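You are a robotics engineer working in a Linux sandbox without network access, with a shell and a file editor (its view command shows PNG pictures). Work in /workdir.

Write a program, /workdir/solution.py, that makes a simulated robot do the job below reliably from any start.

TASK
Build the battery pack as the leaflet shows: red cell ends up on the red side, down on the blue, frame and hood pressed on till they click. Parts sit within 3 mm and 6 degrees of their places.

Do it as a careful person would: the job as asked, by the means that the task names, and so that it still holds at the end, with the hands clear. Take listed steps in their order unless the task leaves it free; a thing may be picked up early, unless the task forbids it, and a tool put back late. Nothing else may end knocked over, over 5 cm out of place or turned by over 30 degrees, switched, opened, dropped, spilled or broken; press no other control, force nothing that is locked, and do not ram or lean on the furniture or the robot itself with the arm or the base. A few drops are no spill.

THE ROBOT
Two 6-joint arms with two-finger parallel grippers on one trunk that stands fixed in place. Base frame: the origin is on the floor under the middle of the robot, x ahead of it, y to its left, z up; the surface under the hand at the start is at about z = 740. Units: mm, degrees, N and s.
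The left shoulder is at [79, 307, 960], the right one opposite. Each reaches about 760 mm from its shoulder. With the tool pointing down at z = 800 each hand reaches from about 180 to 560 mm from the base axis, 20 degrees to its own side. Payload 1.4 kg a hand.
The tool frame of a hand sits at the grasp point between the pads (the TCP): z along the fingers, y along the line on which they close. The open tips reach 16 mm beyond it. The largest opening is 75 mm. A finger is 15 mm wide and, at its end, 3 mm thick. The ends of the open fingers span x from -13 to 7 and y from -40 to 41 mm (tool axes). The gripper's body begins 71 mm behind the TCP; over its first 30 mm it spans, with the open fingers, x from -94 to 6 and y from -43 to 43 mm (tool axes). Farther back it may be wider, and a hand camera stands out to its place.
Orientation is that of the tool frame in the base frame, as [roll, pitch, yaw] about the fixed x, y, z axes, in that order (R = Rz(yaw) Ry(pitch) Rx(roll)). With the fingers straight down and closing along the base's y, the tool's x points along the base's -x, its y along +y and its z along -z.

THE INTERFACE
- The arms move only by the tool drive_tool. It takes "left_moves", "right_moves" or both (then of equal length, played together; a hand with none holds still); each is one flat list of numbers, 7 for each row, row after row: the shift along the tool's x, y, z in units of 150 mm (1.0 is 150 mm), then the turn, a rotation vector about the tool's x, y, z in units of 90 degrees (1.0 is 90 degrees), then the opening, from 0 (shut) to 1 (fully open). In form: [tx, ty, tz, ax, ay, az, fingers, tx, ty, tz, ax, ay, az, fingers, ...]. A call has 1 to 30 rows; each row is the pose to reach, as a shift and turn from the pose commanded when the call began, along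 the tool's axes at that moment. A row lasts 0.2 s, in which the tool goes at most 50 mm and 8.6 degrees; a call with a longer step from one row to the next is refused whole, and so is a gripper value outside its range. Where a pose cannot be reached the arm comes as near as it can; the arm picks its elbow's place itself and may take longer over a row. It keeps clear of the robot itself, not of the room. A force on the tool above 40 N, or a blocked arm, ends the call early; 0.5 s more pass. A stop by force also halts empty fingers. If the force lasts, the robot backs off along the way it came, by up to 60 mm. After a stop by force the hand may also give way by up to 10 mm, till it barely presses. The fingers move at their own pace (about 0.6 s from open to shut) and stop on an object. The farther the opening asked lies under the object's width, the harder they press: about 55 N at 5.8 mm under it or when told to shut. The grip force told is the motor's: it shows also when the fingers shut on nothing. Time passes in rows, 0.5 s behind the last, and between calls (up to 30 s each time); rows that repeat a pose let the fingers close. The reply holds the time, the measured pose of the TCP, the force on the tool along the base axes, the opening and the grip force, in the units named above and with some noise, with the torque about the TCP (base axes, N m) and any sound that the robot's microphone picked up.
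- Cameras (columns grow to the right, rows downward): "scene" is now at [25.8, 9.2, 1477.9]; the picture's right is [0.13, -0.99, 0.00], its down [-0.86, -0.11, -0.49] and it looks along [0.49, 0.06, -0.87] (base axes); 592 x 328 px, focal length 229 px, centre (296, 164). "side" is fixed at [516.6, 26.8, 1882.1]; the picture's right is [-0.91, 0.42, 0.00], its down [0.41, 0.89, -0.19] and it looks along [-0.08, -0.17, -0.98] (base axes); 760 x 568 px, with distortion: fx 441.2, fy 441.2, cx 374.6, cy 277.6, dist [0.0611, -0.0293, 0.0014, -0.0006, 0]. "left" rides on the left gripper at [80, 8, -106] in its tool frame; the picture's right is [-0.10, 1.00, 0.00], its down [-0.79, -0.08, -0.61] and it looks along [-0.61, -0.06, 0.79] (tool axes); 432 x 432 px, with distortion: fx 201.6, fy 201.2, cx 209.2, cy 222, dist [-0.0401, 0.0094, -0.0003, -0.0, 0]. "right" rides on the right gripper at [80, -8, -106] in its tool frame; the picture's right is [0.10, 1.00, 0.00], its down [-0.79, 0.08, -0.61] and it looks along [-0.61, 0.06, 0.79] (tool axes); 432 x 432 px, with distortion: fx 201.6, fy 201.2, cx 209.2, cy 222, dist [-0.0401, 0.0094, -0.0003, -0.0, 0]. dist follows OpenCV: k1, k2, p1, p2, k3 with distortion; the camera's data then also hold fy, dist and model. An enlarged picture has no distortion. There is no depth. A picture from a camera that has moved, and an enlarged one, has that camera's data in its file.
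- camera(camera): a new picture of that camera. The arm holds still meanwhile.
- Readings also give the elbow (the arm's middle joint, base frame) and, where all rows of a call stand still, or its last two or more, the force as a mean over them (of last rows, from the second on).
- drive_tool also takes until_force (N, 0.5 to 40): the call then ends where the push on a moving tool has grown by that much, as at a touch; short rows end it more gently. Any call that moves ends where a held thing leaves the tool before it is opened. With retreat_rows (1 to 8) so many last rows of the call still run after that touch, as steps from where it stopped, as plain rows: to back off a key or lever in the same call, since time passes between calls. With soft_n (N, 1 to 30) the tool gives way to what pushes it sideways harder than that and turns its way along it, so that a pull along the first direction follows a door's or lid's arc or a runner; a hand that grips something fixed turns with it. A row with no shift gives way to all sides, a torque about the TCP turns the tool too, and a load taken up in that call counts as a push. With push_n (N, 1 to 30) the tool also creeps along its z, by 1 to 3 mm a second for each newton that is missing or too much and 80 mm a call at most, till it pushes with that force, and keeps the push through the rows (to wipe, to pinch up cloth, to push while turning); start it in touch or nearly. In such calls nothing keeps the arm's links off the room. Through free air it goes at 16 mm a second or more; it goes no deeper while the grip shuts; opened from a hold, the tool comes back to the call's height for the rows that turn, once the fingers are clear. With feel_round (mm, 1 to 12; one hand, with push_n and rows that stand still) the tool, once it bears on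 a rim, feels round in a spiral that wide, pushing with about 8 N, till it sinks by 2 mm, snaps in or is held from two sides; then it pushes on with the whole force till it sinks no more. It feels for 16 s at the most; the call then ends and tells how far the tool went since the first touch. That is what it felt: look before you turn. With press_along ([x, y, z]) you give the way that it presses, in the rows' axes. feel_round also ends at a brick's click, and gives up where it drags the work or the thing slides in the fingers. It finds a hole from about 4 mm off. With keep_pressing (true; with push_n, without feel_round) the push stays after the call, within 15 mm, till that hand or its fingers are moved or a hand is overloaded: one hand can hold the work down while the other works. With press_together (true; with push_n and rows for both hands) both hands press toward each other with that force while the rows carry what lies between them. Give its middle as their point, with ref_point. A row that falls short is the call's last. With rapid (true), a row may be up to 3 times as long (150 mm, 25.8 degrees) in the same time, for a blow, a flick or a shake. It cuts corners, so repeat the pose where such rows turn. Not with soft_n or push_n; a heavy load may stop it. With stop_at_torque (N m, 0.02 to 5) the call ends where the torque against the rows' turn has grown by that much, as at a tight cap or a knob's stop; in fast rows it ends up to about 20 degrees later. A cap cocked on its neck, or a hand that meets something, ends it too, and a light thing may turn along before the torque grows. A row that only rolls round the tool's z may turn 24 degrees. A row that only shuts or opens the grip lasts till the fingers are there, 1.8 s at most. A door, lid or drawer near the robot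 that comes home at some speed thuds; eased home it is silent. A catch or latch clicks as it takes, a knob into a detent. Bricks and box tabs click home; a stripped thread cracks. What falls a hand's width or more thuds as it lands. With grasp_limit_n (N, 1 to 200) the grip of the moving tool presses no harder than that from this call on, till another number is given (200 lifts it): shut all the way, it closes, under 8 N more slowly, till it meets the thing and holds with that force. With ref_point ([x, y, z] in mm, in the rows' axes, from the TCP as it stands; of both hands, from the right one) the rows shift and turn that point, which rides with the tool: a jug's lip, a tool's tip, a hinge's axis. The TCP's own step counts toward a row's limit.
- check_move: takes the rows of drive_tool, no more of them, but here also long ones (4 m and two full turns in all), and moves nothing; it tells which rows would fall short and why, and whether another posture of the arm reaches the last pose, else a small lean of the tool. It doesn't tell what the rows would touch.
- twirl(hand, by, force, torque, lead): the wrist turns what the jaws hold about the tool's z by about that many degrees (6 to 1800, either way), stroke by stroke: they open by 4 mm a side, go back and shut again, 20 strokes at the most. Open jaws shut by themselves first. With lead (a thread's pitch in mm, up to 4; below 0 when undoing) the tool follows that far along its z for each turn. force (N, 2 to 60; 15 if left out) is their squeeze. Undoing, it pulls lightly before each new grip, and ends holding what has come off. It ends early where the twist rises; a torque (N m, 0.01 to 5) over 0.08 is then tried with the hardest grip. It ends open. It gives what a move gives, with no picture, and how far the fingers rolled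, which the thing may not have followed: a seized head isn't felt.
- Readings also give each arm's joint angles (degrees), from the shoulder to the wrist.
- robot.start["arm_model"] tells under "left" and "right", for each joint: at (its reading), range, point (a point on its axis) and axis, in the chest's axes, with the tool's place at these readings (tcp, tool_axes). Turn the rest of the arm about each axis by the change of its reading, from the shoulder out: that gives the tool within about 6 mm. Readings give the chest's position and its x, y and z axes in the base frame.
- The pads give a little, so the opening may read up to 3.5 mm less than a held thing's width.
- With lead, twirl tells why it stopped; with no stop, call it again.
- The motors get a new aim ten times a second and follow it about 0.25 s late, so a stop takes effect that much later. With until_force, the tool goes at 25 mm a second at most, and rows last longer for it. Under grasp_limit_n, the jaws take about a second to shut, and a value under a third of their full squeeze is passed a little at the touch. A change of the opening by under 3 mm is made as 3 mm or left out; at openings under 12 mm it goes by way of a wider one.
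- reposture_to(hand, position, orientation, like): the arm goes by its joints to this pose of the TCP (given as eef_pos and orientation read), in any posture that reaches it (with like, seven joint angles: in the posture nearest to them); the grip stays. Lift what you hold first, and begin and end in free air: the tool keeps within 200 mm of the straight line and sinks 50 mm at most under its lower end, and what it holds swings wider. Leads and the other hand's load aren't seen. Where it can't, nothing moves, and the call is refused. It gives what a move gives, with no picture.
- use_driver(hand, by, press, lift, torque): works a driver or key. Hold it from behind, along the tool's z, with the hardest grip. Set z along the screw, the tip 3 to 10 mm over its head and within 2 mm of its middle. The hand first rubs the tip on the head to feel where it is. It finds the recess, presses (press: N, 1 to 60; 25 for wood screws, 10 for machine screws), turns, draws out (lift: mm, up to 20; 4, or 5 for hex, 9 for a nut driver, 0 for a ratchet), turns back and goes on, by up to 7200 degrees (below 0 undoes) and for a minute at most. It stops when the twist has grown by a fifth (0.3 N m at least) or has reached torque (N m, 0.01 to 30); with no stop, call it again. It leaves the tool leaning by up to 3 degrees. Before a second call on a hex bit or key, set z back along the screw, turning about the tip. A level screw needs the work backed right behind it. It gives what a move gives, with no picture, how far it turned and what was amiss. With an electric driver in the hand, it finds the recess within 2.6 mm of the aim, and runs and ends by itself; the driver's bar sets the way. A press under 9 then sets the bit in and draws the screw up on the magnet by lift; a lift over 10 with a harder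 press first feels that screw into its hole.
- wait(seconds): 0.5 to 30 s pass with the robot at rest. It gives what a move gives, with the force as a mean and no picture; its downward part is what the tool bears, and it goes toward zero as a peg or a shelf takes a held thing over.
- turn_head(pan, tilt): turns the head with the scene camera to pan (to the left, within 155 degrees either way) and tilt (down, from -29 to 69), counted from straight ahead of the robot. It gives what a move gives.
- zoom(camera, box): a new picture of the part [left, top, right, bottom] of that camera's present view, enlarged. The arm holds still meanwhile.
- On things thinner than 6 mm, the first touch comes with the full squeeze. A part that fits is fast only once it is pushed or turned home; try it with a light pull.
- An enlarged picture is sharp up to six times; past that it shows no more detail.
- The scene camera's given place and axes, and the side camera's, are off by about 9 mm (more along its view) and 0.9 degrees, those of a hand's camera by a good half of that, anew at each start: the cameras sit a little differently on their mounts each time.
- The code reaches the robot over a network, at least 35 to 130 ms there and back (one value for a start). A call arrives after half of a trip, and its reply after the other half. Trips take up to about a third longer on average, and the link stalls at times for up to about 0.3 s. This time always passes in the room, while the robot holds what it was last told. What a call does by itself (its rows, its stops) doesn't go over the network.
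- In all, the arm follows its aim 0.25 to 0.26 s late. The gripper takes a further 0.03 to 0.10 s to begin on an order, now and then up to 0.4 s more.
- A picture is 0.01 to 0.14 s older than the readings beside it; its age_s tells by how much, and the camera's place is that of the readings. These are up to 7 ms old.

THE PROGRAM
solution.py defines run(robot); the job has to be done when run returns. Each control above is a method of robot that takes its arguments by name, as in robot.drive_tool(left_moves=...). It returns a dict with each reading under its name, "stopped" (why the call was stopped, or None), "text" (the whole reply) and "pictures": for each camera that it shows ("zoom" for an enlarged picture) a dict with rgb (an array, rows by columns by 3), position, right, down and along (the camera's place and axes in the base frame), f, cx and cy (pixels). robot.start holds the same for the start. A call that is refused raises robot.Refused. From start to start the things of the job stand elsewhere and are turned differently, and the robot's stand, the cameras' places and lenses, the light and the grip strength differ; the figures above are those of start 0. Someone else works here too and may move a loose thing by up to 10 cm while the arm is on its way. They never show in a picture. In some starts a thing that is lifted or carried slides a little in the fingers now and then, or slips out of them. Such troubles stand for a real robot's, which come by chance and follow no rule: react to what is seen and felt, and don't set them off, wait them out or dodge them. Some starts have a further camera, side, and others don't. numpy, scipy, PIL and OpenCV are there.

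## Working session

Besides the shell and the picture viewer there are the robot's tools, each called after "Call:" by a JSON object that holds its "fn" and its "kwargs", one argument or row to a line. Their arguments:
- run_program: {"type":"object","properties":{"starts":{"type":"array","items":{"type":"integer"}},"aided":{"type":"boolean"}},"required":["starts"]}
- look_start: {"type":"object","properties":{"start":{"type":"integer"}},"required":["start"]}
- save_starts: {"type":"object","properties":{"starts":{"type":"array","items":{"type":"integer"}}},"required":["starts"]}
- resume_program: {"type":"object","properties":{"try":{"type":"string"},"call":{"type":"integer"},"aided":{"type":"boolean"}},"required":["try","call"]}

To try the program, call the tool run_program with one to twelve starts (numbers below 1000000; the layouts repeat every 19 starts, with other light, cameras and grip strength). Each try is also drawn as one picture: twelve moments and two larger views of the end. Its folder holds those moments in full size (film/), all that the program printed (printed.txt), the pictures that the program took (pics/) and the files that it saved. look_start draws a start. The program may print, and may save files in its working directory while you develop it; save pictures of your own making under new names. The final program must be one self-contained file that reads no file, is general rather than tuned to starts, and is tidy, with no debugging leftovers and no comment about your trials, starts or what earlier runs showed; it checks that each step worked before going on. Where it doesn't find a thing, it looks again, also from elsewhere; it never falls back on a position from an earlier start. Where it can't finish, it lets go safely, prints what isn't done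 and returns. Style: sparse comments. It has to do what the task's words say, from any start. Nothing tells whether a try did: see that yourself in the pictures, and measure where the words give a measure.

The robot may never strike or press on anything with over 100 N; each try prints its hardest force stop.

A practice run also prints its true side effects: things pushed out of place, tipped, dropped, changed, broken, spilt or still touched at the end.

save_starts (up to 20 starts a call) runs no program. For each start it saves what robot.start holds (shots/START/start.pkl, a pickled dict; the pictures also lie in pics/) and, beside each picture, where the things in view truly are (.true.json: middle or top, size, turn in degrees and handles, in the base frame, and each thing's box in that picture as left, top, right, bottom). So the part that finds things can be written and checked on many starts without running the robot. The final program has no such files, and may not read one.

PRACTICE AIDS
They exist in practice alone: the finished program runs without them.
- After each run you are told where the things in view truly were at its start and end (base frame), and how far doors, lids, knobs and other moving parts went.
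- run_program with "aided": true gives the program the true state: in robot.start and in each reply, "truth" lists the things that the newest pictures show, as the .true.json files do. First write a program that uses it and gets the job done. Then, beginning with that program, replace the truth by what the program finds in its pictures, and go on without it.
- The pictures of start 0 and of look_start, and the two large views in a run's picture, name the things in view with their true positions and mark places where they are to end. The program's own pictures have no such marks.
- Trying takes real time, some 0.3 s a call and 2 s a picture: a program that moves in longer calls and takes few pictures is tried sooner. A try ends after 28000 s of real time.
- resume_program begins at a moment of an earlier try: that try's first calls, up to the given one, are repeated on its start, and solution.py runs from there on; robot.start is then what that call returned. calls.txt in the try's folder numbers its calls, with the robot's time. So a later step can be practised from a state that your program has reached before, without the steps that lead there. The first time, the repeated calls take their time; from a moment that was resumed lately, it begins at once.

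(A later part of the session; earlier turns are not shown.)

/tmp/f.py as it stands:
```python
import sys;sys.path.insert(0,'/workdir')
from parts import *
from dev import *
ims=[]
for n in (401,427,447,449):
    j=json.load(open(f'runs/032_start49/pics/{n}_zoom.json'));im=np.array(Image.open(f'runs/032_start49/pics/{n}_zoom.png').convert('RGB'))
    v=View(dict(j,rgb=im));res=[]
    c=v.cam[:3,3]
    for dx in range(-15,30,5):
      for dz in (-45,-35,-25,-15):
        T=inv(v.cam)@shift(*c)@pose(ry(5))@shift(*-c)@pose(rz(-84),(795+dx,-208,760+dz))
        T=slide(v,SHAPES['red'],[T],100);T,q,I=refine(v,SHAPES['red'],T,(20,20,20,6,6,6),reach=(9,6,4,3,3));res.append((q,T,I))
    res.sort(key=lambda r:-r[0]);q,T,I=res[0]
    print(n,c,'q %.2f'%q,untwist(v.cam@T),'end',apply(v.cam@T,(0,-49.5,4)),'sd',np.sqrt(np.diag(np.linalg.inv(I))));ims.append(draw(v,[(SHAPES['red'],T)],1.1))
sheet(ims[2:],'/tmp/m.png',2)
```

```bash
cd /workdir; ls runs/059_start141; cat runs/059_start141/log.txt | head -120
```

```text
calls.txt
film
film.png
log.txt
pics
printed.txt
s
solution.py
survey0.pkl
survey1.pkl
survey10.pkl
survey11.pkl
survey12.pkl
survey13.pkl
survey14.pkl
survey15.pkl
survey16.pkl
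survey2.pkl
survey3.pkl
survey4.pkl
survey5.pkl
survey6.pkl
survey7.pkl
survey8.pkl
survey9.pkl
x0.png
x1.png
x2.png
x3.png
    mv r dq [-0.   -5.21  0.48  4.72  0.    0.  ] err [ 0.03  0.58 -0.11  0.62  0.05  0.06] lag [ 0.03 -1.08 -0.39 -0.02  0.01 -0.09]
    LAG -1 30.71 56.44 82.58 -50.18 32.19 -2.01 0.00 -1.00 -1.00 1.00 0.00 -0.00 0.03 -1.08 -0.39 -0.02 0.01 -0.09 -0.00 -5.21 0.48 4.72 0.00 0.00 0 0
    mv r dq [ 0.   -4.42 -0.58  5.    0.   -0.  ] err [-0.03  0.6   0.3  -0.11 -0.12 -0.07] lag [ 0.06 -1.1  -0.8   0.71  0.14 -0.02]
    LAG -1 30.67 52.62 82.29 -45.29 32.07 -2.07 0.00 -1.00 -1.00 1.00 0.00 -0.00 0.06 -1.10 -0.80 0.71 0.14 -0.02 0.00 -4.42 -0.58 5.00 0.00 -0.00 0 0
    mv l dq [100.37 -46.79  16.2   35.39 -28.25 -30.43] err [ 0.02 -0.02  0.2   0.53 -0.16 -0.23] lag [ 0.28 -0.48  0.3   0.07 -0.19 -0.07]
    LAG 1 85.02 -10.02 80.20 75.53 -0.16 -0.23 1.00 -1.00 1.00 1.00 -1.00 -1.00 0.28 -0.48 0.30 0.07 -0.19 -0.07 100.37 -46.79 16.20 35.39 -28.25 -30.43 1 0
    mv r dq [-115.67  -62.62   -2.29  120.3   -32.07    2.07] err [ 0.15 -0.12  0.06  0.06  0.02  0.45] lag [-0.45 -0.38 -0.56  0.54 -0.37 -0.15]
    LAG -1 -84.85 -10.12 80.06 75.06 0.02 0.45 -1.00 -1.00 -1.00 1.00 -1.00 1.00 -0.45 -0.38 -0.56 0.54 -0.37 -0.15 -115.67 -62.62 -2.29 120.30 -32.07 2.07 1 0
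  distrust left [0. 0. 0. 0. 0. 0. 0. 0. 0.] False
  distrust right [0. 0. 0. 0. 0. 0. 0. 0. 0.] False
  truth 0 []
  truth 1 []
survey [('holder', [544, 248, 751], 0), ('hood', [817, 491, 789], 144)]
    mv l dq [-83.16  22.83  24.87  -1.41  -0.23   2.05] err [-0.05  0.17 -0.01 -0.37 -0.12  0.14] lag [-0.25  0.33  0.45 -0.23 -0.18  0.16]
    LAG 1 1.81 12.98 105.06 73.75 -0.51 1.97 -1.00 1.00 1.00 -1.00 -1.00 1.00 -0.25 0.33 0.45 -0.23 -0.18 0.16 -83.16 22.83 24.87 -1.41 -0.23 2.05 1 0
mount left [-0.89 -1.3   2.98  0.51  0.14  0.28] 0.73
    mv l dq [-33.8   27.23 -53.1   -1.01   0.24  -2.96] err [-0.05  0.09 -0.54 -0.27  0.4  -0.29] lag [-0.23  0.36  0.04 -0.22 -0.05  0.06]
    LAG 1 -32.06 40.38 51.39 72.53 0.13 -1.31 -1.00 1.00 -1.00 -1.00 1.00 -1.00 -0.23 0.36 0.04 -0.22 -0.05 0.06 -33.80 27.23 -53.10 -1.01 0.24 -2.96 1 0
  see 2 l base q 0.43 moved [34.77  4.7   0.77  0.55 -1.18 -0.44]
    mv l dq [  3.06   6.88   3.57 -21.97  12.97  50.08] err [-0.01 -0.26  0.47 -0.4  -0.35  0.02] lag [ 0.31  0.68 -0.03 -0.01  0.58  0.24]
    LAG 1 -29.01 46.99 55.43 50.15 12.75 48.79 1.00 1.00 1.00 -1.00 1.00 1.00 0.31 0.68 -0.03 -0.01 0.58 0.24 3.06 6.88 3.57 -21.97 12.97 50.08 1 0
  see 3 l base q 0.26 moved [46.66  4.95 -9.06 -0.09 -7.81 -1.09]
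    mv l dq [ -5.94   0.46  -4.62   4.79 -26.78 -99.43] err [-0.06  0.55 -0.67  0.89  0.06  0.05] lag [-0.21 -0.05  0.34 -0.45 -0.32 -0.19]
    LAG 1 -35.01 48.01 50.13 55.83 -13.97 -50.59 -1.00 1.00 -1.00 1.00 -1.00 -1.00 -0.21 -0.05 0.34 -0.45 -0.32 -0.19 -5.94 0.46 -4.62 4.79 -26.78 -99.43 1 0
  see 4 l base q 0.42 moved [38.81  5.75  3.99  0.8  -4.9  -0.1 ]
    mv l dq [  3.08  -4.08   5.67 -10.56  13.41  49.8 ] err [0.06 0.3  0.2  0.   0.01 0.  ] lag [ 0.23 -0.79  0.1  -0.29  0.32  0.25]
    LAG 1 -31.86 44.22 56.00 45.28 -0.54 -0.79 1.00 -1.00 1.00 -1.00 1.00 1.00 0.23 -0.79 0.10 -0.29 0.32 0.25 3.08 -4.08 5.67 -10.56 13.41 49.80 1 0
  see 5 l base q 0.37 moved [39.67  9.78  3.12  0.86 -1.26  0.18]
    mv l dq [ -4.18   7.83   0.13  21.71  -0.76 -14.24] err [ 0.01 -0.01 -0.2   0.33 -0.06  0.15] lag [-0.26  0.35  0.44 -0.15 -0.23 -0.31]
    LAG 1 -36.03 52.03 55.93 67.32 -1.36 -14.88 -1.00 1.00 1.00 1.00 -1.00 -1.00 -0.26 0.35 0.44 -0.15 -0.23 -0.31 -4.18 7.83 0.13 21.71 -0.76 -14.24 1 0
  see 6 l base q 0.80 moved [31.81  3.43  3.85  0.32 -2.96 -0.27]
      chi 3.77
      offset [-0.21 -0.16  0.12  1.    1.22  0.03  3.68  4.07  0.54] at [665.18 -45.03 740.9 ] left [ 2.77 -1.38 -0.5  -0.12 -1.48 -0.23]
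    mv l dq [121.24 -61.87  23.94   6.68   0.14  14.85] err [-0.03  0.08 -0.11  0.09  0.06  0.1 ] lag [ 0.3  -0.66  0.49 -0.01  0.27  0.15]
    LAG 1 85.18 -9.76 79.76 74.09 -1.15 0.07 1.00 -1.00 1.00 1.00 1.00 1.00 0.30 -0.66 0.49 -0.01 0.27 0.15 121.24 -61.87 23.94 6.68 0.14 14.85 1 0
    mv r dq [82.98 22.93 25.01 -0.94  0.37 -2.28] err [ 0.09  0.27  0.22 -0.7   0.16 -0.31] lag [0.21 0.23 0.28 0.1  0.19 0.01]
    LAG -1 -1.78 13.08 105.29 73.42 0.54 -2.13 1.00 1.00 1.00 -1.00 1.00 -1.00 0.21 0.23 0.28 0.10 0.19 0.01 82.98 22.93 25.01 -0.94 0.37 -2.28 1 0
mount right [-8.03 -3.    3.35  0.58 -0.15 -0.11] 0.75
    mv r dq [ 25.33  30.41 -53.24  -3.96  -0.35   2.82] err [ 0.11 -0.17 -0.14 -0.69 -0.47  0.05] lag [ 0.16  0.59 -0.38  0.3   0.12  0.11]
    LAG -1 23.68 43.32 51.90 68.77 -0.28 0.75 1.00 1.00 -1.00 -1.00 -1.00 1.00 0.16 0.59 -0.38 0.30 0.12 0.11 25.33 30.41 -53.24 -3.96 -0.35 2.82 1 0
  see 8 r base q 0.57 moved [10.17  7.73 -4.35 -0.45  0.42  2.65]
      chi 2.75
      offset [ 0.23 -0.19 -0.07 -0.3   0.21  1.62 -4.67 -1.49  0.25] at [674.09 -39.24 740.9 ] left [ 0.3   0.43 -0.44  0.03  0.03  0.04]
    mv r dq [  2.43   2.13   2.45 -14.94  13.82  47.7 ] err [-0.05 -0.12  0.42  0.07 -0.25 -0.26] lag [ 0.29  0.59  0.02 -0.25  0.55  0.4 ]
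    LAG -1 26.06 45.33 54.77 53.90 13.29 48.20 1.00 1.00 1.00 -1.00 1.00 1.00 0.29 0.59 0.02 -0.25 0.55 0.40 2.43 2.13 2.45 -14.94 13.82 47.70 1 0
  see 9 r base q 0.55 moved [ 2.26  1.1   0.72  0.36  0.14 -0.05]
      chi 1.14
      offset [ 0.23 -0.01  0.09 -0.63  0.27  1.08 -6.16 -0.95  1.56] at [674.86 -37.94 740.9 ] left [ 0.27  0.01 -0.3   0.04  0.14 -0.  ]
    mv r dq [ -5.01   1.86  -0.1   -2.5  -26.53 -97.79] err [-0.13  0.05 -0.65 -0.11  0.23 -0.04] lag [-0.22  0.46  0.17 -0.09 -0.44 -0.16]
    LAG -1 20.92 47.24 54.01 51.29 -13.01 -49.64 -1.00 1.00 -1.00 -1.00 -1.00 -1.00 -0.22 0.46 0.17 -0.09 -0.44 -0.16 -5.01 1.86 -0.10 -2.50 -26.53 -97.79 1 0
  see 10 r base q 0.56 moved [ 2.24 -1.73 -0.24 -0.41 -0.6  -0.37]
      chi 2.65
      offset [ 0.28 -0.17  0.09 -0.25  0.01  1.56 -5.23 -1.6   1.27] at [674.56 -39.06 740.9 ] left [ 0.17  0.13 -0.19 -0.1  -0.15 -0.11]
    mv r dq [-106.2   -57.07   25.9    23.97   13.01   48.08] err [-0.   -0.14  0.17  0.21  0.39 -0.08] lag [-0.31 -0.33  0.14  0.38 -0.01  0.3 ]
    LAG -1 -85.28 -9.97 80.08 75.46 0.38 -1.64 -1.00 -1.00 1.00 1.00 1.00 1.00 -0.31 -0.33 0.14 0.38 -0.01 0.30 -106.20 -57.07 25.90 23.97 13.01 48.08 1 0
    mv l dq [-84.59  70.24 -43.96  -3.88  -7.94 -31.77] err [-0.   -0.52  0.   -0.16  0.17 -0.17] lag [-0.25  0.86 -0.14 -0.13 -0.44 -0.03]
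    LAG 1 0.59 59.96 35.81 70.05 -8.92 -31.88 -1.00 1.00 -1.00 -1.00 -1.00 -1.00 -0.25 0.86 -0.14 -0.13 -0.44 -0.03 -84.59 70.24 -43.96 -3.88 -7.94 -31.77 1 0
  handle 11 [0.52, 0.10257845638448952]
  see 12 l hood q 0.33 moved [ 16.53  -9.97 -14.38  -2.12   1.22   1.53]
TROUBLE the hood is not where it was [1173.8] 
    mv l dq [ 0.   -2.08 -4.14  6.22  0.    0.  ] err [-0.09  0.68 -0.24  0.24 -0.13  0.  ] lag [-0.17 -1.28  0.1  -0.19 -0.18 -0.03]
    LAG 1 0.50 58.56 31.44 76.51 -9.06 -31.88 -0.00 -1.00 -1.00 1.00 -0.00 -0.00 -0.17 -1.28 0.10 -0.19 -0.18 -0.03 0.00 -2.08 -4.14 6.22 0.00 0.00 0 0
    mv l dq [ 84.25 -68.09  48.54  -2.87   8.18  32.81] err [-0.2  -0.   -0.02  0.02  0.    0.08] lag [ 0.49 -0.6   0.44 -0.26  0.31  0.14]
    LAG 1 84.55 -9.54 79.96 73.66 -0.87 1.01 1.00 -1.00 1.00 -1.00 1.00 1.00 0.49 -0.60 0.44 -0.26 0.31 0.14 84.25 -68.09 48.54 -2.87 8.18 32.81 1 0
  distrust left [ 0.46 -0.3  -0.1   0.36 -0.34 -0.96  3.66 -2.49 -2.37] False
  distrust right [ 0.28 -0.17  0.09 -0.25  0.01  1.56 -5.23 -1.6   1.27] False
  truth 2 []
  truth 3 []
survey [('holder', [576, 259, 751], 0), ('hood', [837, -104, 800], 113)]
    mv r dq [100.17  54.9  -18.99 -16.48  -0.19   2.33] err [-0.04 -0.12 -0.04 -0.24 -0.44  0.21] lag [ 0.3   0.61 -0.24  0.07  0.15  0.03]
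    LAG -1 14.84 44.81 61.04 58.74 -0.25 0.91 1.00 1.00 -1.00 -1.00 -1.00 1.00 0.30 0.61 -0.24 0.07 0.15 0.03 100.17 54.90 -18.99 -16.48 -0.19 2.33 1 0
  handle 13 [0.52, 0.10910940559676975]
  see 14 r hood q 0.47 moved [-27.79  72.85  37.85  -6.2   -2.28  -0.22]
  PROPPED
TROUBLE no grip reaches the hood [1237.7] 
    mv r dq [ 0.    0.39 -8.65  8.26  0.    0.  ] err [ 0.05 -0.19  0.51 -0.02  0.01  0.05] lag [ 0.22  0.72 -0.78  0.54  0.14 -0.02]
    LAG -1 14.89 45.02 52.91 66.97 -0.24 0.96 0.00 1.00 -1.00 1.00 0.00 0.00 0.22 0.72 -0.78 0.54 0.14 -0.02 0.00 0.39 -8.65 8.26 0.00 0.00 0 0
    mv r dq [-99.89 -55.02  27.09   8.03   0.24  -0.96] err [ 0.05  0.37 -0.33  0.56  0.57 -0.04] lag [-0.36 -0.79  0.59 -0.04 -0.31 -0.15]
    LAG -1 -84.95 -9.63 79.67 75.57 0.57 -0.04 -1.00 -1.00 1.00 1.00 1.00 -1.00 -0.36 -0.79 0.59 -0.04 -0.31 -0.15 -99.89 -55.02 27.09 8.03 0.24 -0.96 1 0
  distrust left [0. 0. 0. 0. 0. 0. 0. 0. 0.] False
  distrust right [0. 0. 0. 0. 0. 0. 0. 0. 0.] False
  truth 4 []
survey [('holder', [574, 257, 751], 0), ('hood', [760, -42, 785], 103)]
    mv r dq [105.92  46.81 -15.41 -12.    -0.37   0.78] err [ 0.11 -0.12  0.04  0.08 -0.14  0.22] lag [ 0.16  0.65 -0.31 -0.18 -0.01 -0.03]
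    LAG -1 21.08 37.05 64.30 63.65 0.05 0.95 1.00 1.00 -1.00 -1.00 -1.00 1.00 0.16 0.65 -0.31 -0.18 -0.01 -0.03 105.92 46.81 -15.41 -12.00 -0.37 0.78 1 0
  handle 15 [0.52, 0.52]
  see 16 r hood q 0.45 moved [-11.94  11.37  23.28 -10.87  -3.28   2.62]
  PROPPED
TROUBLE no grip reaches the hood [1282.5] 
    mv r dq [-106.08  -47.05   15.7    11.35   -0.05   -0.95] err [ 0.1  -0.26  0.21  0.16  0.4   0.  ] lag [-0.43 -0.27  0.15  0.2  -0.41 -0.18]
    LAG -1 -84.90 -10.26 80.21 75.16 0.40 0.00 -1.00 -1.00 1.00 1.00 -1.00 -1.00 -0.43 -0.27 0.15 0.20 -0.41 -0.18 -106.08 -47.05 15.70 11.35 -0.05 -0.95 1 0
  distrust left [0. 0. 0. 0. 0. 0. 0. 0. 0.] False
  distrust right [0. 0. 0. 0. 0. 0. 0. 0. 0.] False
  truth 5 []
survey [('holder', [574, 257, 751], 0), ('hood', [762, -42, 790], 0)]
    mv r dq [105.74  68.82 -32.99 -15.93  -0.23   0.64] err [ 0.08 -0.22  0.34 -0.12 -0.16  0.16] lag [ 0.15  0.79 -0.62 -0.01  0.05 -0.04]
    LAG -1 20.93 58.34 47.56 59.11 0.01 0.80 1.00 1.00 -1.00 -1.00 -1.00 1.00 0.15 0.79 -0.62 -0.01 0.05 -0.04 105.74 68.82 -32.99 -15.93 -0.23 0.64 1 0
  handle 17 [0.52, 0.52]
  see 18 r hood q 0.48 moved [-4.75 -5.1  22.94  0.39  0.52  0.77]
      chi 7.42
      offset [-0.08  0.62  0.16  0.1  -0.28  0.27 -0.93  0.15  0.42] at [790.3  -33.74 740.2 ] left [25.89 10.83 13.59  0.55 -0.41  1.81]
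TROUBLE no grip reaches the hood [1324.7] 
    mv r dq [-0.    0.32 -8.58  8.25 -0.   -0.  ] err [ 0.02  0.18  0.53 -0.21 -0.    0.02] lag [ 0.14  0.45 -0.91  0.52  0.05 -0.06]
    LAG -1 20.94 58.84 39.51 67.14 0.01 0.82 0.00 1.00 -1.00 1.00 0.00 0.00 0.14 0.45 -0.91 0.52 0.05 -0.06 -0.00 0.32 -8.58 8.25 -0.00 -0.00 0 0
    mv r dq [-105.87  -69.46   40.32    7.76    0.27   -1.09] err [ 0.04  0.1  -0.1   0.08  0.38 -0.2 ] lag [-0.39 -0.55  0.4   0.23 -0.29  0.02]
    LAG -1 -84.88 -10.52 79.73 74.98 0.66 -0.47 -1.00 -1.00 1.00 1.00 1.00 -1.00 -0.39 -0.55 0.40 0.23 -0.29 0.02 -105.87 -69.46 40.32 7.76 0.27 -1.09 1 0
  distrust left [-0.01  0.03  0.   -0.04  0.04 -0.2  -0.3   0.29  0.17] False
  distrust right [-0.08  0.62  0.16  0.1  -0.28  0.27 -0.93  0.15  0.42] False
  truth 6 []
  truth 7 []
survey [('holder', [576, 259, 751], 0), ('hood', [824, -102, 808], 64)]
    mv r dq [ 87.15  61.92 -32.15  -6.73  -8.6  -30.92] err [ 0.06 -0.28  0.15 -0.13  0.05  0.33] lag [ 0.16  0.91 -0.53  0.05 -0.11 -0.45]
    LAG -1 2.32 51.12 47.74 68.12 -7.90 -31.06 1.00 1.00 -1.00 -1.00 -1.00 -1.00 0.16 0.91 -0.53 0.05 -0.11 -0.45 87.15 61.92 -32.15 -6.73 -8.60 -30.92 1 0
  handle 19 [0.4692159859419269, 0.52]
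  see 20 r hood q 0.50 moved [ 1.25 11.37 13.07 -9.69 -0.04  9.82]
  PROPPED
TROUBLE no grip reaches the hood [1384.9] 
    mv r dq [  0.     2.94 -13.52  10.58   0.     0.  ] err [ 0.07 -0.14  0.64 -0.41  0.04 -0.05] lag [ 0.09  0.86 -1.07  0.69 -0.12 -0.17]
    LAG -1 2.39 53.91 34.86 78.29 -7.85 -31.11 0.00 1.00 -1.00 1.00 -0.00 -0.00 0.09 0.86 -1.07 0.69 -0.12 -0.17 0.00 2.94 -13.52 10.58 0.00 0.00 0 0
    mv r dq [-87.39 -63.91  45.14  -3.29   7.85  31.11] err [-0.25 -0.12  0.12  0.   -0.23 -0.62] lag [-0.11 -0.36  0.21 -0.05  0.21  0.69]
```

```bash
cd /workdir; wc -l *.py | tail -40; diff old/v058/job.py job.py; for f in kin vis parts survey plan arm eyes; do diff -q old/v058/$f.py $f.py; done
```

```text
     9 pl.py
   476 plan.py
    14 pm.py
     7 qd.py
    18 sm.py
  2347 solution.py
   202 survey.py
    12 sv.py
    62 syn.py
    14 syn1.py
    10 t11.py
     5 t12.py
    18 tb.py
    15 tc.py
    30 tcl.py
    22 tf.py
    18 th.py
    13 th2.py
    13 thd.py
    12 tl.py
    13 tl2.py
    15 tl3.py
    32 tp.py
    21 tq.py
    24 tq2.py
    18 tr.py
    18 tr2.py
    17 trace_.py
    11 ts.py
    24 tt.py
   254 vis.py
    11 wq.py
    14 x1.py
    26 x2.py
    22 x3.py
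    12 x4.py
    19 x5.py
    51 x6.py
    14 xbegin.py
  6264 total
182c182
<         return place[2] < release + min((mouth - release) * .55, 8) and norm(place[:2] - seat[:2, 3]) < 8
---
>         return place[2] < mouth - min((mouth - release) * .45, 14) and norm(place[:2] - seat[:2, 3]) < 8
```

```bash
cd /workdir; cat job.py
```

```text
from eyes import *  #dev

WITHIN = dict(plus=1.1, minus=1.1, frame=.9, red=.7, blue=.7, board=.9, hood=.8)
# Where the fingertips press on a part: height over its underside, and their opening.
PRESSES = dict(plus=(70, 6), minus=(70, 6), frame=(12, 23), red=(8, 70), blue=(8, 70), board=(18.8, 3), hood=(83, 60))
SNAPPING = ('frame', 'hood')
PATIENCE = 18


def force_drop(job, hop, seat):  #dev
    arm, rng = hop.arm, np.random.default_rng(int(abs(job.base.T[0, 3] * 1000)) + len(job.todo))  #dev
    goal = (job.base.T @ shift(0, 0, HEIGHTS[arm.held.kind][0] - HEIGHTS[arm.held.kind][2]) @ inv(job.base.T) if hop.final else shift(0, 0, LIFT)) @ hop.target @ arm.hold  #dev
    path = job.path(arm, goal); k = max(2, int(len(path) * rng.uniform(*DROPAT)))  #dev
    qs = path[:k] - arm.offset; step = max(1, len(qs) // 8); arm.sweep(path[:max(1, k - 3 * step)])  #dev
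    log('FORCED DROP at', arm.tcp[:3, 3])  #dev
    arm.drive(list(qs[max(1, k - 3 * step)::step]) + [qs[-1]] * 2, arm.width + 9); arm.width = 0  #dev
    raise Trouble('forced drop')  #dev
class Job(Workplace):
    def __init__(self, robot):
        super().__init__(robot)
        self.heard, self.misses, self.lifted = 0, 0, False

    def servo(self, arm, goal, point, look, within, height, turn, tries=4):
        """Look and correct till the tool's point stands within so many mm of its place in goal()."""
        error = np.zeros(3)
        for attempt in range(tries + 1):
            look()
            before, error = error, apply(goal(), point()) - apply(arm.tcp, point())
            twisted = norm(untwist(inv(arm.tcp) @ goal())[3:])
            log('   servo', error, twisted)  #dev
            if norm(error[:2]) < within * (1 + .1 * attempt) and abs(error[2]) < 1.3 * height and twisted < 1.7 * turn:
                return
            if attempt >= 2 and norm(error) > 8 and error @ before > 32:
                raise Trouble('something is in the way of the %s hand' % arm.name)
            if attempt < tries:
                arm.nudge(goal(), point(), height, turn)

    def check_hold(self, arm):
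        if not any(self.observe(arm, [arm.held], doubt)[0] for doubt in (6, 16)) and arm.hop.final:
            raise Trouble('the %s does not sit in the fingers' % NAMES[arm.held.kind])

    def gone(self, thing):
        if thing.rough is not None:
            self.refuted.append(Thing(thing.kind, thing.rough))
            self.refuted += [self.refuted[-1].reversed()] if thing.kind in CELLS else []
        return Trouble('the %s is not where it was' % NAMES[thing.kind])

    def inspect(self, first, thing):
        """Look at a thing on the bench from some way off, with whichever arm can."""
        for arm in (first, self.other(first)):
            T = self.overlook(arm, thing.centre)
            if T is not None:
                self.travel(arm, T, 75)
                if thing.kind == 'hood':
                    self.find_handle(arm, thing)
                if not self.observe(arm, [thing], 18)[0]:
                    raise self.gone(thing)
                return

    def take(self, thing, hop):
        arm = hop.arm
        log('TAKE', thing.kind, arm.name, 'final' if hop.final else 'tow' if hop.tow else 'stage', 'q', ik(arm.foot, hop.source @ hop.grip)[0], 'cost', hop.cost, now)  #dev
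        turn = inv(thing.T) @ hop.source
        inspected = thing.kind == 'hood' and thing.rough is None

        def goal(up, out=1):
            return shift(0, 0, up) @ thing.T @ turn @ shift(*hop.entry * out) @ hop.grip

        def look(doubt=3):
            if not any(self.observe(arm, [thing], within)[0] for within in (doubt, 2 * doubt + 3)):
                if not inspected or doubt > 9 and arm.has_in_view(thing):
                    raise self.gone(thing)
        self.travel(arm, goal(LIFT), hop.gap)
        look(12 if inspected else 18)
        for up in (LIFT, 22, 0) if hop.entry.any() else (22,):
            arm.glide(goal(up), 6)
            self.servo(arm, lambda: goal(up), lambda: PAD[1], look, *((4, 6, 3) if up == LIFT else (2, 3, 1.5)))
        arm.hop = hop
        arm.glide(goal(0, 0), 4)
        self.servo(arm, lambda: goal(0, 0), lambda: PAD[1], lambda: self.observe(arm, [thing], 3),
                   1.4, .7 if thing.kind == 'frame' else 1.3, 1.2)
        thing.T = hop.source = thing.T @ turn
        arm.hold = inv(thing.T) @ arm.tcp
        arm.set_fingers(0)
        log('  gripped', arm.width, hop.width)  #dev
        if not -min(4, hop.width * .45) < arm.width - hop.width + 1 < 4 + 2 * hop.tow:
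            raise Trouble('the fingers missed the %s' % NAMES[thing.kind])
        arm.held, arm.hold, arm.gripped = thing, drooped(arm.hold) if hop.tow else inv(thing.T) @ arm.tcp, arm.width
        self.forget(HOLD, (2, 2, 2, 2, 3, 2))
        self.lifted = True
        arm.rise(LIFT)
        if not hop.tow:
            self.check_hold(arm)

    def stroke(self, thing, arm, T, way):
        """Move a part that no grip can take with a stroke of the shut fingers."""
        log('TAKE', thing.kind, arm.name, 'rake', 'q', ik(arm.foot, T)[0], apply(inv(thing.T) @ T, (5.3, 0, 16)), now)  #dev
        T = inv(thing.T) @ T

        def goal(up):
            return shift(0, 0, up) @ thing.T @ T
        self.travel(arm, goal(40), 0)
        room = arm.reach(goal(0))[1]
        if not self.observe(arm, [thing], 18)[0] and thing.kind in FLAT and self.misses < 4:
            self.misses += 1
            raise self.gone(thing)
        self.misses = 0
        if arm.reach(goal(0))[1] < min(room - 2.5, 9):
            log('  too far', room, arm.reach(goal(0))[1])  #dev
            return  # at full stretch the arm sways: the stroke has to be planned anew
        for up in (16, 3):
            arm.glide(goal(up), 4)
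            self.servo(arm, lambda: goal(up), lambda: PAD[1], lambda: self.observe(arm, [thing], 3), 1.5, 2, 1.5)
        for share in (0, 1):
            arm.glide(shift(*way * share) @ goal(0), 3, free=False, press=1.5)
        arm.rise(40)
        self.survey()

    def watch(self, arm, height):
        """Bring the arm to where its camera sees the top of the pack; gives the arm, or None."""
        T = self.beside(arm, self.vantage, apply(self.base.T, (0, 0, height)))
        if T is None:
            return None
        if norm(T[:3, 3] - arm.tcp[:3, 3]) > 40:
            self.move(arm, T, 75)
            log('WATCH', inv(self.base.T) @ arm.tcp @ arm.mount[:, 3], arm.q)  #dev
        return arm if self.observe(arm, [self.base], 14)[0] else None

    def look_at_pack(self, arm, watcher, doubt=3):
        base, held = self.observe(arm, [self.base, arm.held], doubt) if arm.held.kind != 'hood' else (False, False)
        if not held:
            self.check_hold(arm)
        if watcher:
            watched, held = self.observe(watcher, [self.base, arm.held], doubt)
            if watched and not (held or arm.held.kind in CELLS or self.observe(watcher, [arm.held], 16)[0]):
                raise Trouble('the %s does not sit in the fingers' % NAMES[arm.held.kind])
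            base = base or watched
        if not base:
            if doubt > 14:
                raise Trouble('the base is not seen')
            self.look_at_pack(arm, watcher, 20)

    def let_go(self, arm, opening):
        hop, arm.held, arm.hop = arm.hop, None, None
        arm.set_fingers(opening)
        if hop.entry.any():
            arm.glide(arm.tcp @ shift(*hop.grip[:3, :3].T @ hop.entry), 4, free=False)
        arm.rise(30)

    def set_down(self, arm, target):
        thing = arm.held
        if arm.hop.tow:
            return self.end_tow(arm, target)
        self.travel(arm, shift(0, 0, LIFT) @ target @ arm.hold)
        if arm.hold is not arm.hop.grip:
            self.observe(arm, [thing], 8)
        arm.glide(shift(0, 0, 8) @ target @ arm.hold, 6)
        arm.glide(shift(0, 0, -3) @ target @ arm.hold, 2, free=False)
        arm.push(1, inv(arm.hold)[:3, 3])
        self.carry_on()
        log('  down', untwist(inv(target) @ thing.T), arm.width)  #dev
        thing.T = shift(*(thing.T - target)[:2, 3], 0) @ target
        self.let_go(arm, arm.hop.gap)
        if thing.kind != 'hood':
            self.observe(arm, [thing], 10)

    def end_tow(self, arm, target):
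        """The hood hangs askew: ease the grip when its low edge touches, and lay it down."""
        T = target @ arm.hop.grip
        low = apply(T @ inv(arm.hold), grid(*arm.held.shape.boxes[-1].T))[:, 2].min()
        self.travel(arm, shift(0, 0, LIFT) @ T)
        arm.glide(shift(0, 0, np.clip(TABLE - low - 4, 0, 30)) @ T, 4, free=False)
        arm.held.T, arm.held = target, None
        arm.set_fingers(arm.width + 6)
        arm.glide(T, 3, free=False)
        self.let_go(arm, arm.hop.gap)

    def engaged(self, arm):
        """Whether the held part has entered the pack's guides. Drawn out again, it might lift the base with it."""
        (_, mouth, release), seat = HEIGHTS[arm.held.kind], self.todo[0][1]
        place = (inv(self.base.T) @ arm.tcp @ inv(arm.hold))[:3, 3]
        return place[2] < mouth - min((mouth - release) * .45, 14) and norm(place[:2] - seat[:2, 3]) < 8

    def release(self, arm):
        self.loose.remove(arm.held)
        self.placed.append(arm.held)
        self.let_go(arm, arm.width + 8)

    def insert(self, thing, hop, seat):
        arm, (hover, mouth, release) = hop.arm, HEIGHTS[thing.kind]
        within_pack = inv(self.base.T) @ hop.target
        cell = thing.kind in CELLS
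        aside = np.array([np.sign(seat[0, 3]) * 2.5 * cell, 0])

        def goal(z, off):
            return self.base.T @ shift(*off, z - release) @ within_pack @ arm.hold

        def point():
            return inv(arm.hold)[:3, 3]

        def height():
            return apply(inv(self.base.T) @ arm.tcp, point())[2]

        def poised(off):
            return shift(*arm.downhill(point())[0] * -np.clip(height() - mouth, 2.5, 4.5)) @ goal(mouth, off)

        def look(doubt=3):
            self.look_at_pack(arm, watcher, doubt)

        def is_in():
            look()
            log('  inserted', untwist(inv(self.base.T @ within_pack) @ thing.T), arm.force)  #dev
            return self.engaged(arm)
        drift = arm.bias - arm.trusted
        if norm(jacobian(arm.reach(goal(hover, aside))[0])[:3] @ drift[:6] + drift[6:]) > 10:
            self.distrust(arm)
        log('INSERT', thing.kind, 'q', ik(arm.foot, goal(mouth, aside))[0], now)  #dev
        self.travel(arm, goal(hover, aside))
        self.seating, self.heard = thing, self.clicks()
        watcher = None if cell else self.watch(self.other(arm), mouth)
        look(14)
        last = goal(release, (0, 0))[None]
        if arm.reach(last)[1][0] < 2 or self.clearance(arm, last, np.array([arm.width + 4]), thing, False)[0] < -2.5:
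            raise Trouble('the %s has shifted too far in the fingers' % NAMES[thing.kind])
        for z in (hover - 3, mouth + 11) if hover - mouth > 20 else ():
            arm.glide(goal(z, aside), 5, free=z > mouth + 11)
            self.servo(arm, lambda: goal(z, aside), point, look, 1.8, 2.5, .8, 0 if cell and z < hover - 3 else 3)
        for off in ((0, 0), (0, 0), (.7, 0), (-.7, 0), (0, .7), (0, -.7)):
            arm.glide(poised(off), 3)
            self.servo(arm, lambda: poised(off), point, look, WITHIN[thing.kind], 1.2, .6, 7)
            arm.sink(point(), height() - mouth + 3)
            log('  sunk', height() - mouth)  #dev
            if mouth - release > 10:
                arm.glide(goal(release, off), 3, free=False)
            for force in (1, 2.5):
                if height() > release + 2:
                    arm.push(force, point())
            if is_in():
                self.release(arm)
                return self.settle(arm if cell or not watcher else watcher)
            arm.glide(goal(mouth + 7, off), 4, free=False)
            watcher = watcher or self.watch(self.other(arm), mouth + 30)
            look(6)
        raise Trouble('the %s does not go in' % NAMES[thing.kind])

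    def misfit(self, arm, thing, seat):
        """Pose of a part against its seat, or None if it is not seen there."""
        thing.T, most = self.base.T @ seat, HEIGHTS[thing.kind][1] - seat[2, 3] + 2
        view = arm.look(self.frame_points([self.base, thing], 8))
        self.locate(arm, view, self.base, 5)
        seen, quality, _ = self.find(arm, view, thing, 2.5, [[shift(0, 0, z) @ thing.T for z in np.arange(0, most, 2.5)]])
        n = snap('seated', view, [(thing.shape, seen, self.occluders(arm, view, thing))])  #dev
        error = untwist(inv(thing.T) @ view.cam @ seen)
        log('  seated', n, thing.kind, quality, error)  #dev
        least = .55 if thing.kind in CELLS else .42 if thing.kind == 'hood' else .5
        return error if quality > least and norm(error[:2]) < 6.5 and norm(error[3:]) < 6 else None

    def lies_askew(self, arm, thing, seat):
        """Look for a part on top of the pack, off its seat."""
        middle, proud = shift(*thing.middle), HEIGHTS[thing.kind][1] - seat[2, 3]
        choices = [[self.base.T @ shift(0, 0, z) @ seat @ middle @ pose(rz(yaw) @ tipped) @ inv(middle)]
                   for tipped in (rx(0), rx(12), rx(-12), ry(15), ry(-15)) for z in np.arange(proud, 0, -30)
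                   for yaw in ((0,) if thing.kind in CELLS else (0, 12, -12, 24, -24, 36, -36))]
        thing.T = choices[0][0]
        view = arm.look(self.frame_points([self.base, thing], 20))
        seen, quality, _ = self.find(arm, view, thing, 24, choices)
        thing.T, thing.rough = view.cam @ seen, None
        log('  askew', snap('askew', view, [(thing.shape, seen, self.occluders(arm, view, thing))]), quality, untwist(inv(self.base.T @ seat) @ thing.T))  #dev
        core = apply(thing.T, (0, 0, 81 if thing.kind == 'hood' else 4))
        apart = all(t.shape.distance(apply(inv(t.T), core)) > -1.5 for t in [self.base] + self.placed if t is not thing)
        return apart and quality > (.52 if thing.kind == 'hood' else .6)

    def press(self, thing, proud, forces):
        """Press on a part with the fingertips, with these forces in turn till it clicks; gives the arm that did it."""
        top, width = PRESSES[thing.kind]
        yaw = np.arctan2(self.base.T[1, 0], self.base.T[0, 0]) / DEG
        swings = range(-60, 61, 10) if thing.kind in CELLS else (0,) if thing.kind in BARS else (-10, 0, 10)
        cost, arm, T = self.fingertips(thing, apply(thing.T, (0, 0, top + proud)), yaw + np.array(swings), width)
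        if np.isinf(cost):
            raise Trouble('no hand reaches the %s to press it' % NAMES[thing.kind])
        T = inv(self.base.T) @ T

        def goal(up):
            return self.base.T @ shift(0, 0, up) @ T

        def look(doubt=3):
            self.observe(arm, [self.base], doubt)
        log('PRESS', thing.kind, arm.name, ik(arm.foot, goal(0))[0], now)  #dev
        thing.T = shift(0, 0, proud) @ thing.T
        self.travel(arm, goal(25), width)
        look(8)
        arm.glide(goal(6), 4)
        self.servo(arm, lambda: goal(6), lambda: PAD[1], look, 2, 2.5, 1.5, 3)
        arm.glide(goal(0), 3, free=False)
        for force in forces:
            if self.clicks() == self.heard:
                try:
                    arm.push(force, PAD[1])
                except Trouble:
                    break
        arm.rise(27)
        return arm

    def clicks(self):
        return sum(arm.clicks for arm in self.arms)

    def settle(self, eye):
        """Press the part that was let go over the pack home where it needs that, and see that it sits."""
        thing, seat = self.seating, self.todo[0][1]
        for attempt in range(5):
            error = self.misfit(eye, thing, seat)
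            if error is None:
                break
            snapped = self.clicks() > self.heard or attempt > 2 and error[2] < .8
            if abs(error[2]) < 1.8 and (snapped or thing.kind not in SNAPPING):
                if thing.kind in CELLS or thing.kind == 'frame':
                    self.base.shape = self.base.shape.joined(thing.shape, seat[:3, 3])
                    self.placed.remove(thing)
                self.seating = None
                self.todo.pop(0)
                return
            if attempt == 4:
                break
            forces = (2, 18, 25) if attempt == 0 else (2, 25 + 3.5 * attempt)
            eye = self.press(thing, max(error[2], 0), forces if thing.kind in SNAPPING and error[2] < 6 else (3 + 2 * attempt,))
            if thing.kind not in CELLS:
                eye = self.watch(self.other(eye), HEIGHTS[thing.kind][1]) or self.watch(eye, HEIGHTS[thing.kind][1]) or eye
        raise Trouble('the %s does not sit in its place' % NAMES[thing.kind])

    def choose(self, kind, seat):
        """The part to fetch next and its first carry."""
        if not any(t.kind == kind for t in self.loose):
            self.search_by_hand(kind)
        things = [t for t in self.loose if t.kind == kind]
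        if not things:
            raise Trouble('the %s is not seen' % NAMES[kind])
        for depth, self.daring in ((0, 0), (2, 0), (2, 3.5)):
            hops = [(t, self.plan(t, seat, depth)) for t in things]
            hops = [(t, hop) for t, hop in hops if hop]
            if hops:
                return min(hops, key=lambda c: c[1].cost + 1.5 * c[1].arm.parked)
        return things[0], None

    def choose_stroke(self, thing, hop):
        """The stroke that a part needs before it can be taken, or None."""
        stroke, height = None, underside(thing.kind, thing.T) - TABLE
        if thing.kind in FLAT and lean(thing.T) < 15 and height < 6:
            stroke = None if hop and hop.arm.reach(hop.source @ hop.grip)[0][2] > 40 else self.raking(thing)
        elif thing.kind == 'hood' and not hop and lean(thing.T) > 45 and abs(thing.T[2, 0]) < .8:
            stroke = self.toppling(thing)
        stuck = (not hop or self.misses > 3) and height < 30 and (thing.kind not in CELLS or lean(thing.T) > 45)
        return stroke or stuck and self.shoving(thing) or None

    def step(self):
        """One carry toward the next seat."""
        kind, seat = self.todo[0]
        thing, hop = self.choose(kind, seat)
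        if thing.rough is not None and (kind == 'hood' or not hop):
            self.inspect(hop.arm if hop else self.arms[int(thing.T[1, 3] < 0)], thing)
            thing, hop = self.choose(kind, seat)
        stroke = self.choose_stroke(thing, hop)
        if stroke:
            return self.stroke(thing, *stroke)
        if not hop:
            raise Trouble('no grip reaches the %s' % NAMES[kind])
        self.misses += 1
        self.take(thing, hop)
        self.misses = 0
        if DROP.get(kind, 0) > 0 and not hop.tow and len(self.todo) not in DROPPED:  #dev
            DROP[kind] -= 1; DROPPED.append(len(self.todo)); force_drop(self, hop, seat)  #dev
        if hop.final:
            self.insert(thing, hop, seat)
        else:
            self.set_down(hop.arm, hop.target)
            if kind == 'hood':
                self.survey()

    def withdraw(self):
        """Lift the hands clear, put down what they hold, and park them."""
        for arm in self.arms:
            if arm.held and arm.width < .5 * arm.gripped:
                self.loose.remove(arm.held)
                self.placed += [arm.held] if self.seating else []
                arm.held = None
            if arm.held and self.seating and self.engaged(arm):
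                self.release(arm)
            elif arm.hop and not arm.held:
                self.let_go(arm, arm.hop.gap)
            elif self.base and not arm.parked and arm.tcp[2, 3] < TABLE + 190:
                arm.rise(35)
        for arm in sorted(self.arms, key=lambda each: not each.held):
            if arm.held:
                self.seating = None
                self.set_down(arm, self.way_down(arm))
            self.park(arm)

    def regroup(self):
        """From any state: hands out of the way, and a fresh look at everything."""
        self.withdraw()
        self.survey()
        if not self.base:
            raise Trouble('the base is not seen')
        for arm in self.arms:
            if not (arm.calibrated and self.sighted):
                self.calibrate(arm)
        if not self.sighted:
            raise Trouble('the hand cameras do not see the base')
        self.placed, self.seating = [t for t in self.placed if t is not self.seating], None
        if self.lifted and self.missing(self.todo[0][0]):
            self.search_pack(*self.todo[0])

    def search_pack(self, kind, seat):
        """A part that the bench does not show may be in its seat, or lie on the pack and have to be taken up again."""
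        thing = self.seating = Thing(kind, self.base.T @ seat)
        self.placed.append(thing)
        for eye in sorted(self.arms, key=lambda arm: -arm.side * self.base.T[1, 3]):
            if self.watch(eye, HEIGHTS[kind][1]):
                error = self.misfit(eye, thing, seat)
                if error is not None and (error[2] < 4 or kind in CELLS or self.setbacks < 2):
                    return self.settle(eye)
                if self.lies_askew(eye, thing, seat):
                    self.loose.append(thing)
                    break
            thing.T = self.base.T @ seat
            self.park(eye)
        self.placed.remove(thing)
        self.seating = None

    def build(self):
        skipped, self.todo = self.todo[:SKIP], self.todo[SKIP:]  #dev
        if FROM:  #dev
            S = Survey(View(stitch(*pickle.load(open('/workdir/runs/%s/survey0.pkl' % FROM, 'rb')))))  #dev
            self.bench_map = S.bench; self.base, self.walls, self.bench = S.find_base(), S.walls, cv2.convexHull(S.xy[S.bench].astype(np.float32))  #dev
        for kind, seat in skipped:  #dev
            if kind in CELLS or kind == 'frame': self.base.shape = self.base.shape.joined(SHAPES[kind], seat[:3, 3])  #dev
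            else: self.placed.append(Thing(kind, self.base.T @ seat))  #dev
        self.lifted, self.setbacks = bool(LIFTED), LIFTED  #dev
        if ONLY: self.todo.sort(key=lambda s: s[0] not in ONLY)  #dev
        lost, moves = True, 0
        while self.todo and moves < PATIENCE:
            left = len(self.todo)
            if left <= STOP: break  #dev
            try:
                if lost:
                    self.regroup()
                lost = False
                if len(self.todo) == left:
                    self.step()
                if ONLY and self.missing(ONLY[0]) is False and 'stage' in open('log.txt').read(): break  #dev
            except Exception as trouble:
                print('Setback:', trouble)
                log('TROUBLE', trouble, now, '' if isinstance(trouble, Trouble) else traceback.format_exc())  #dev
                lost, self.setbacks = True, self.setbacks + 1
                for arm in self.arms:
                    arm.shunned += [] if arm.parked else [arm.tcp]
                if ONLY and self.setbacks > 4: break  #dev
            moves += 1
            if len(self.todo) < left:
                moves, self.setbacks, self.refuted, self.lifted = 0, 0, [], False
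                for arm in self.arms:
                    arm.shunned = []
        for _ in range(3):
            try:
                self.withdraw()
                break
            except Exception as trouble:
                print('Setback:', trouble)
        log('END', len(self.todo), now, time.time() - T0)  #dev
        print('Not done: ' + ', '.join(NAMES[kind] for kind, _ in self.todo) if self.todo else 'The pack is built.')


def run(robot):
    Job(robot).build()
```

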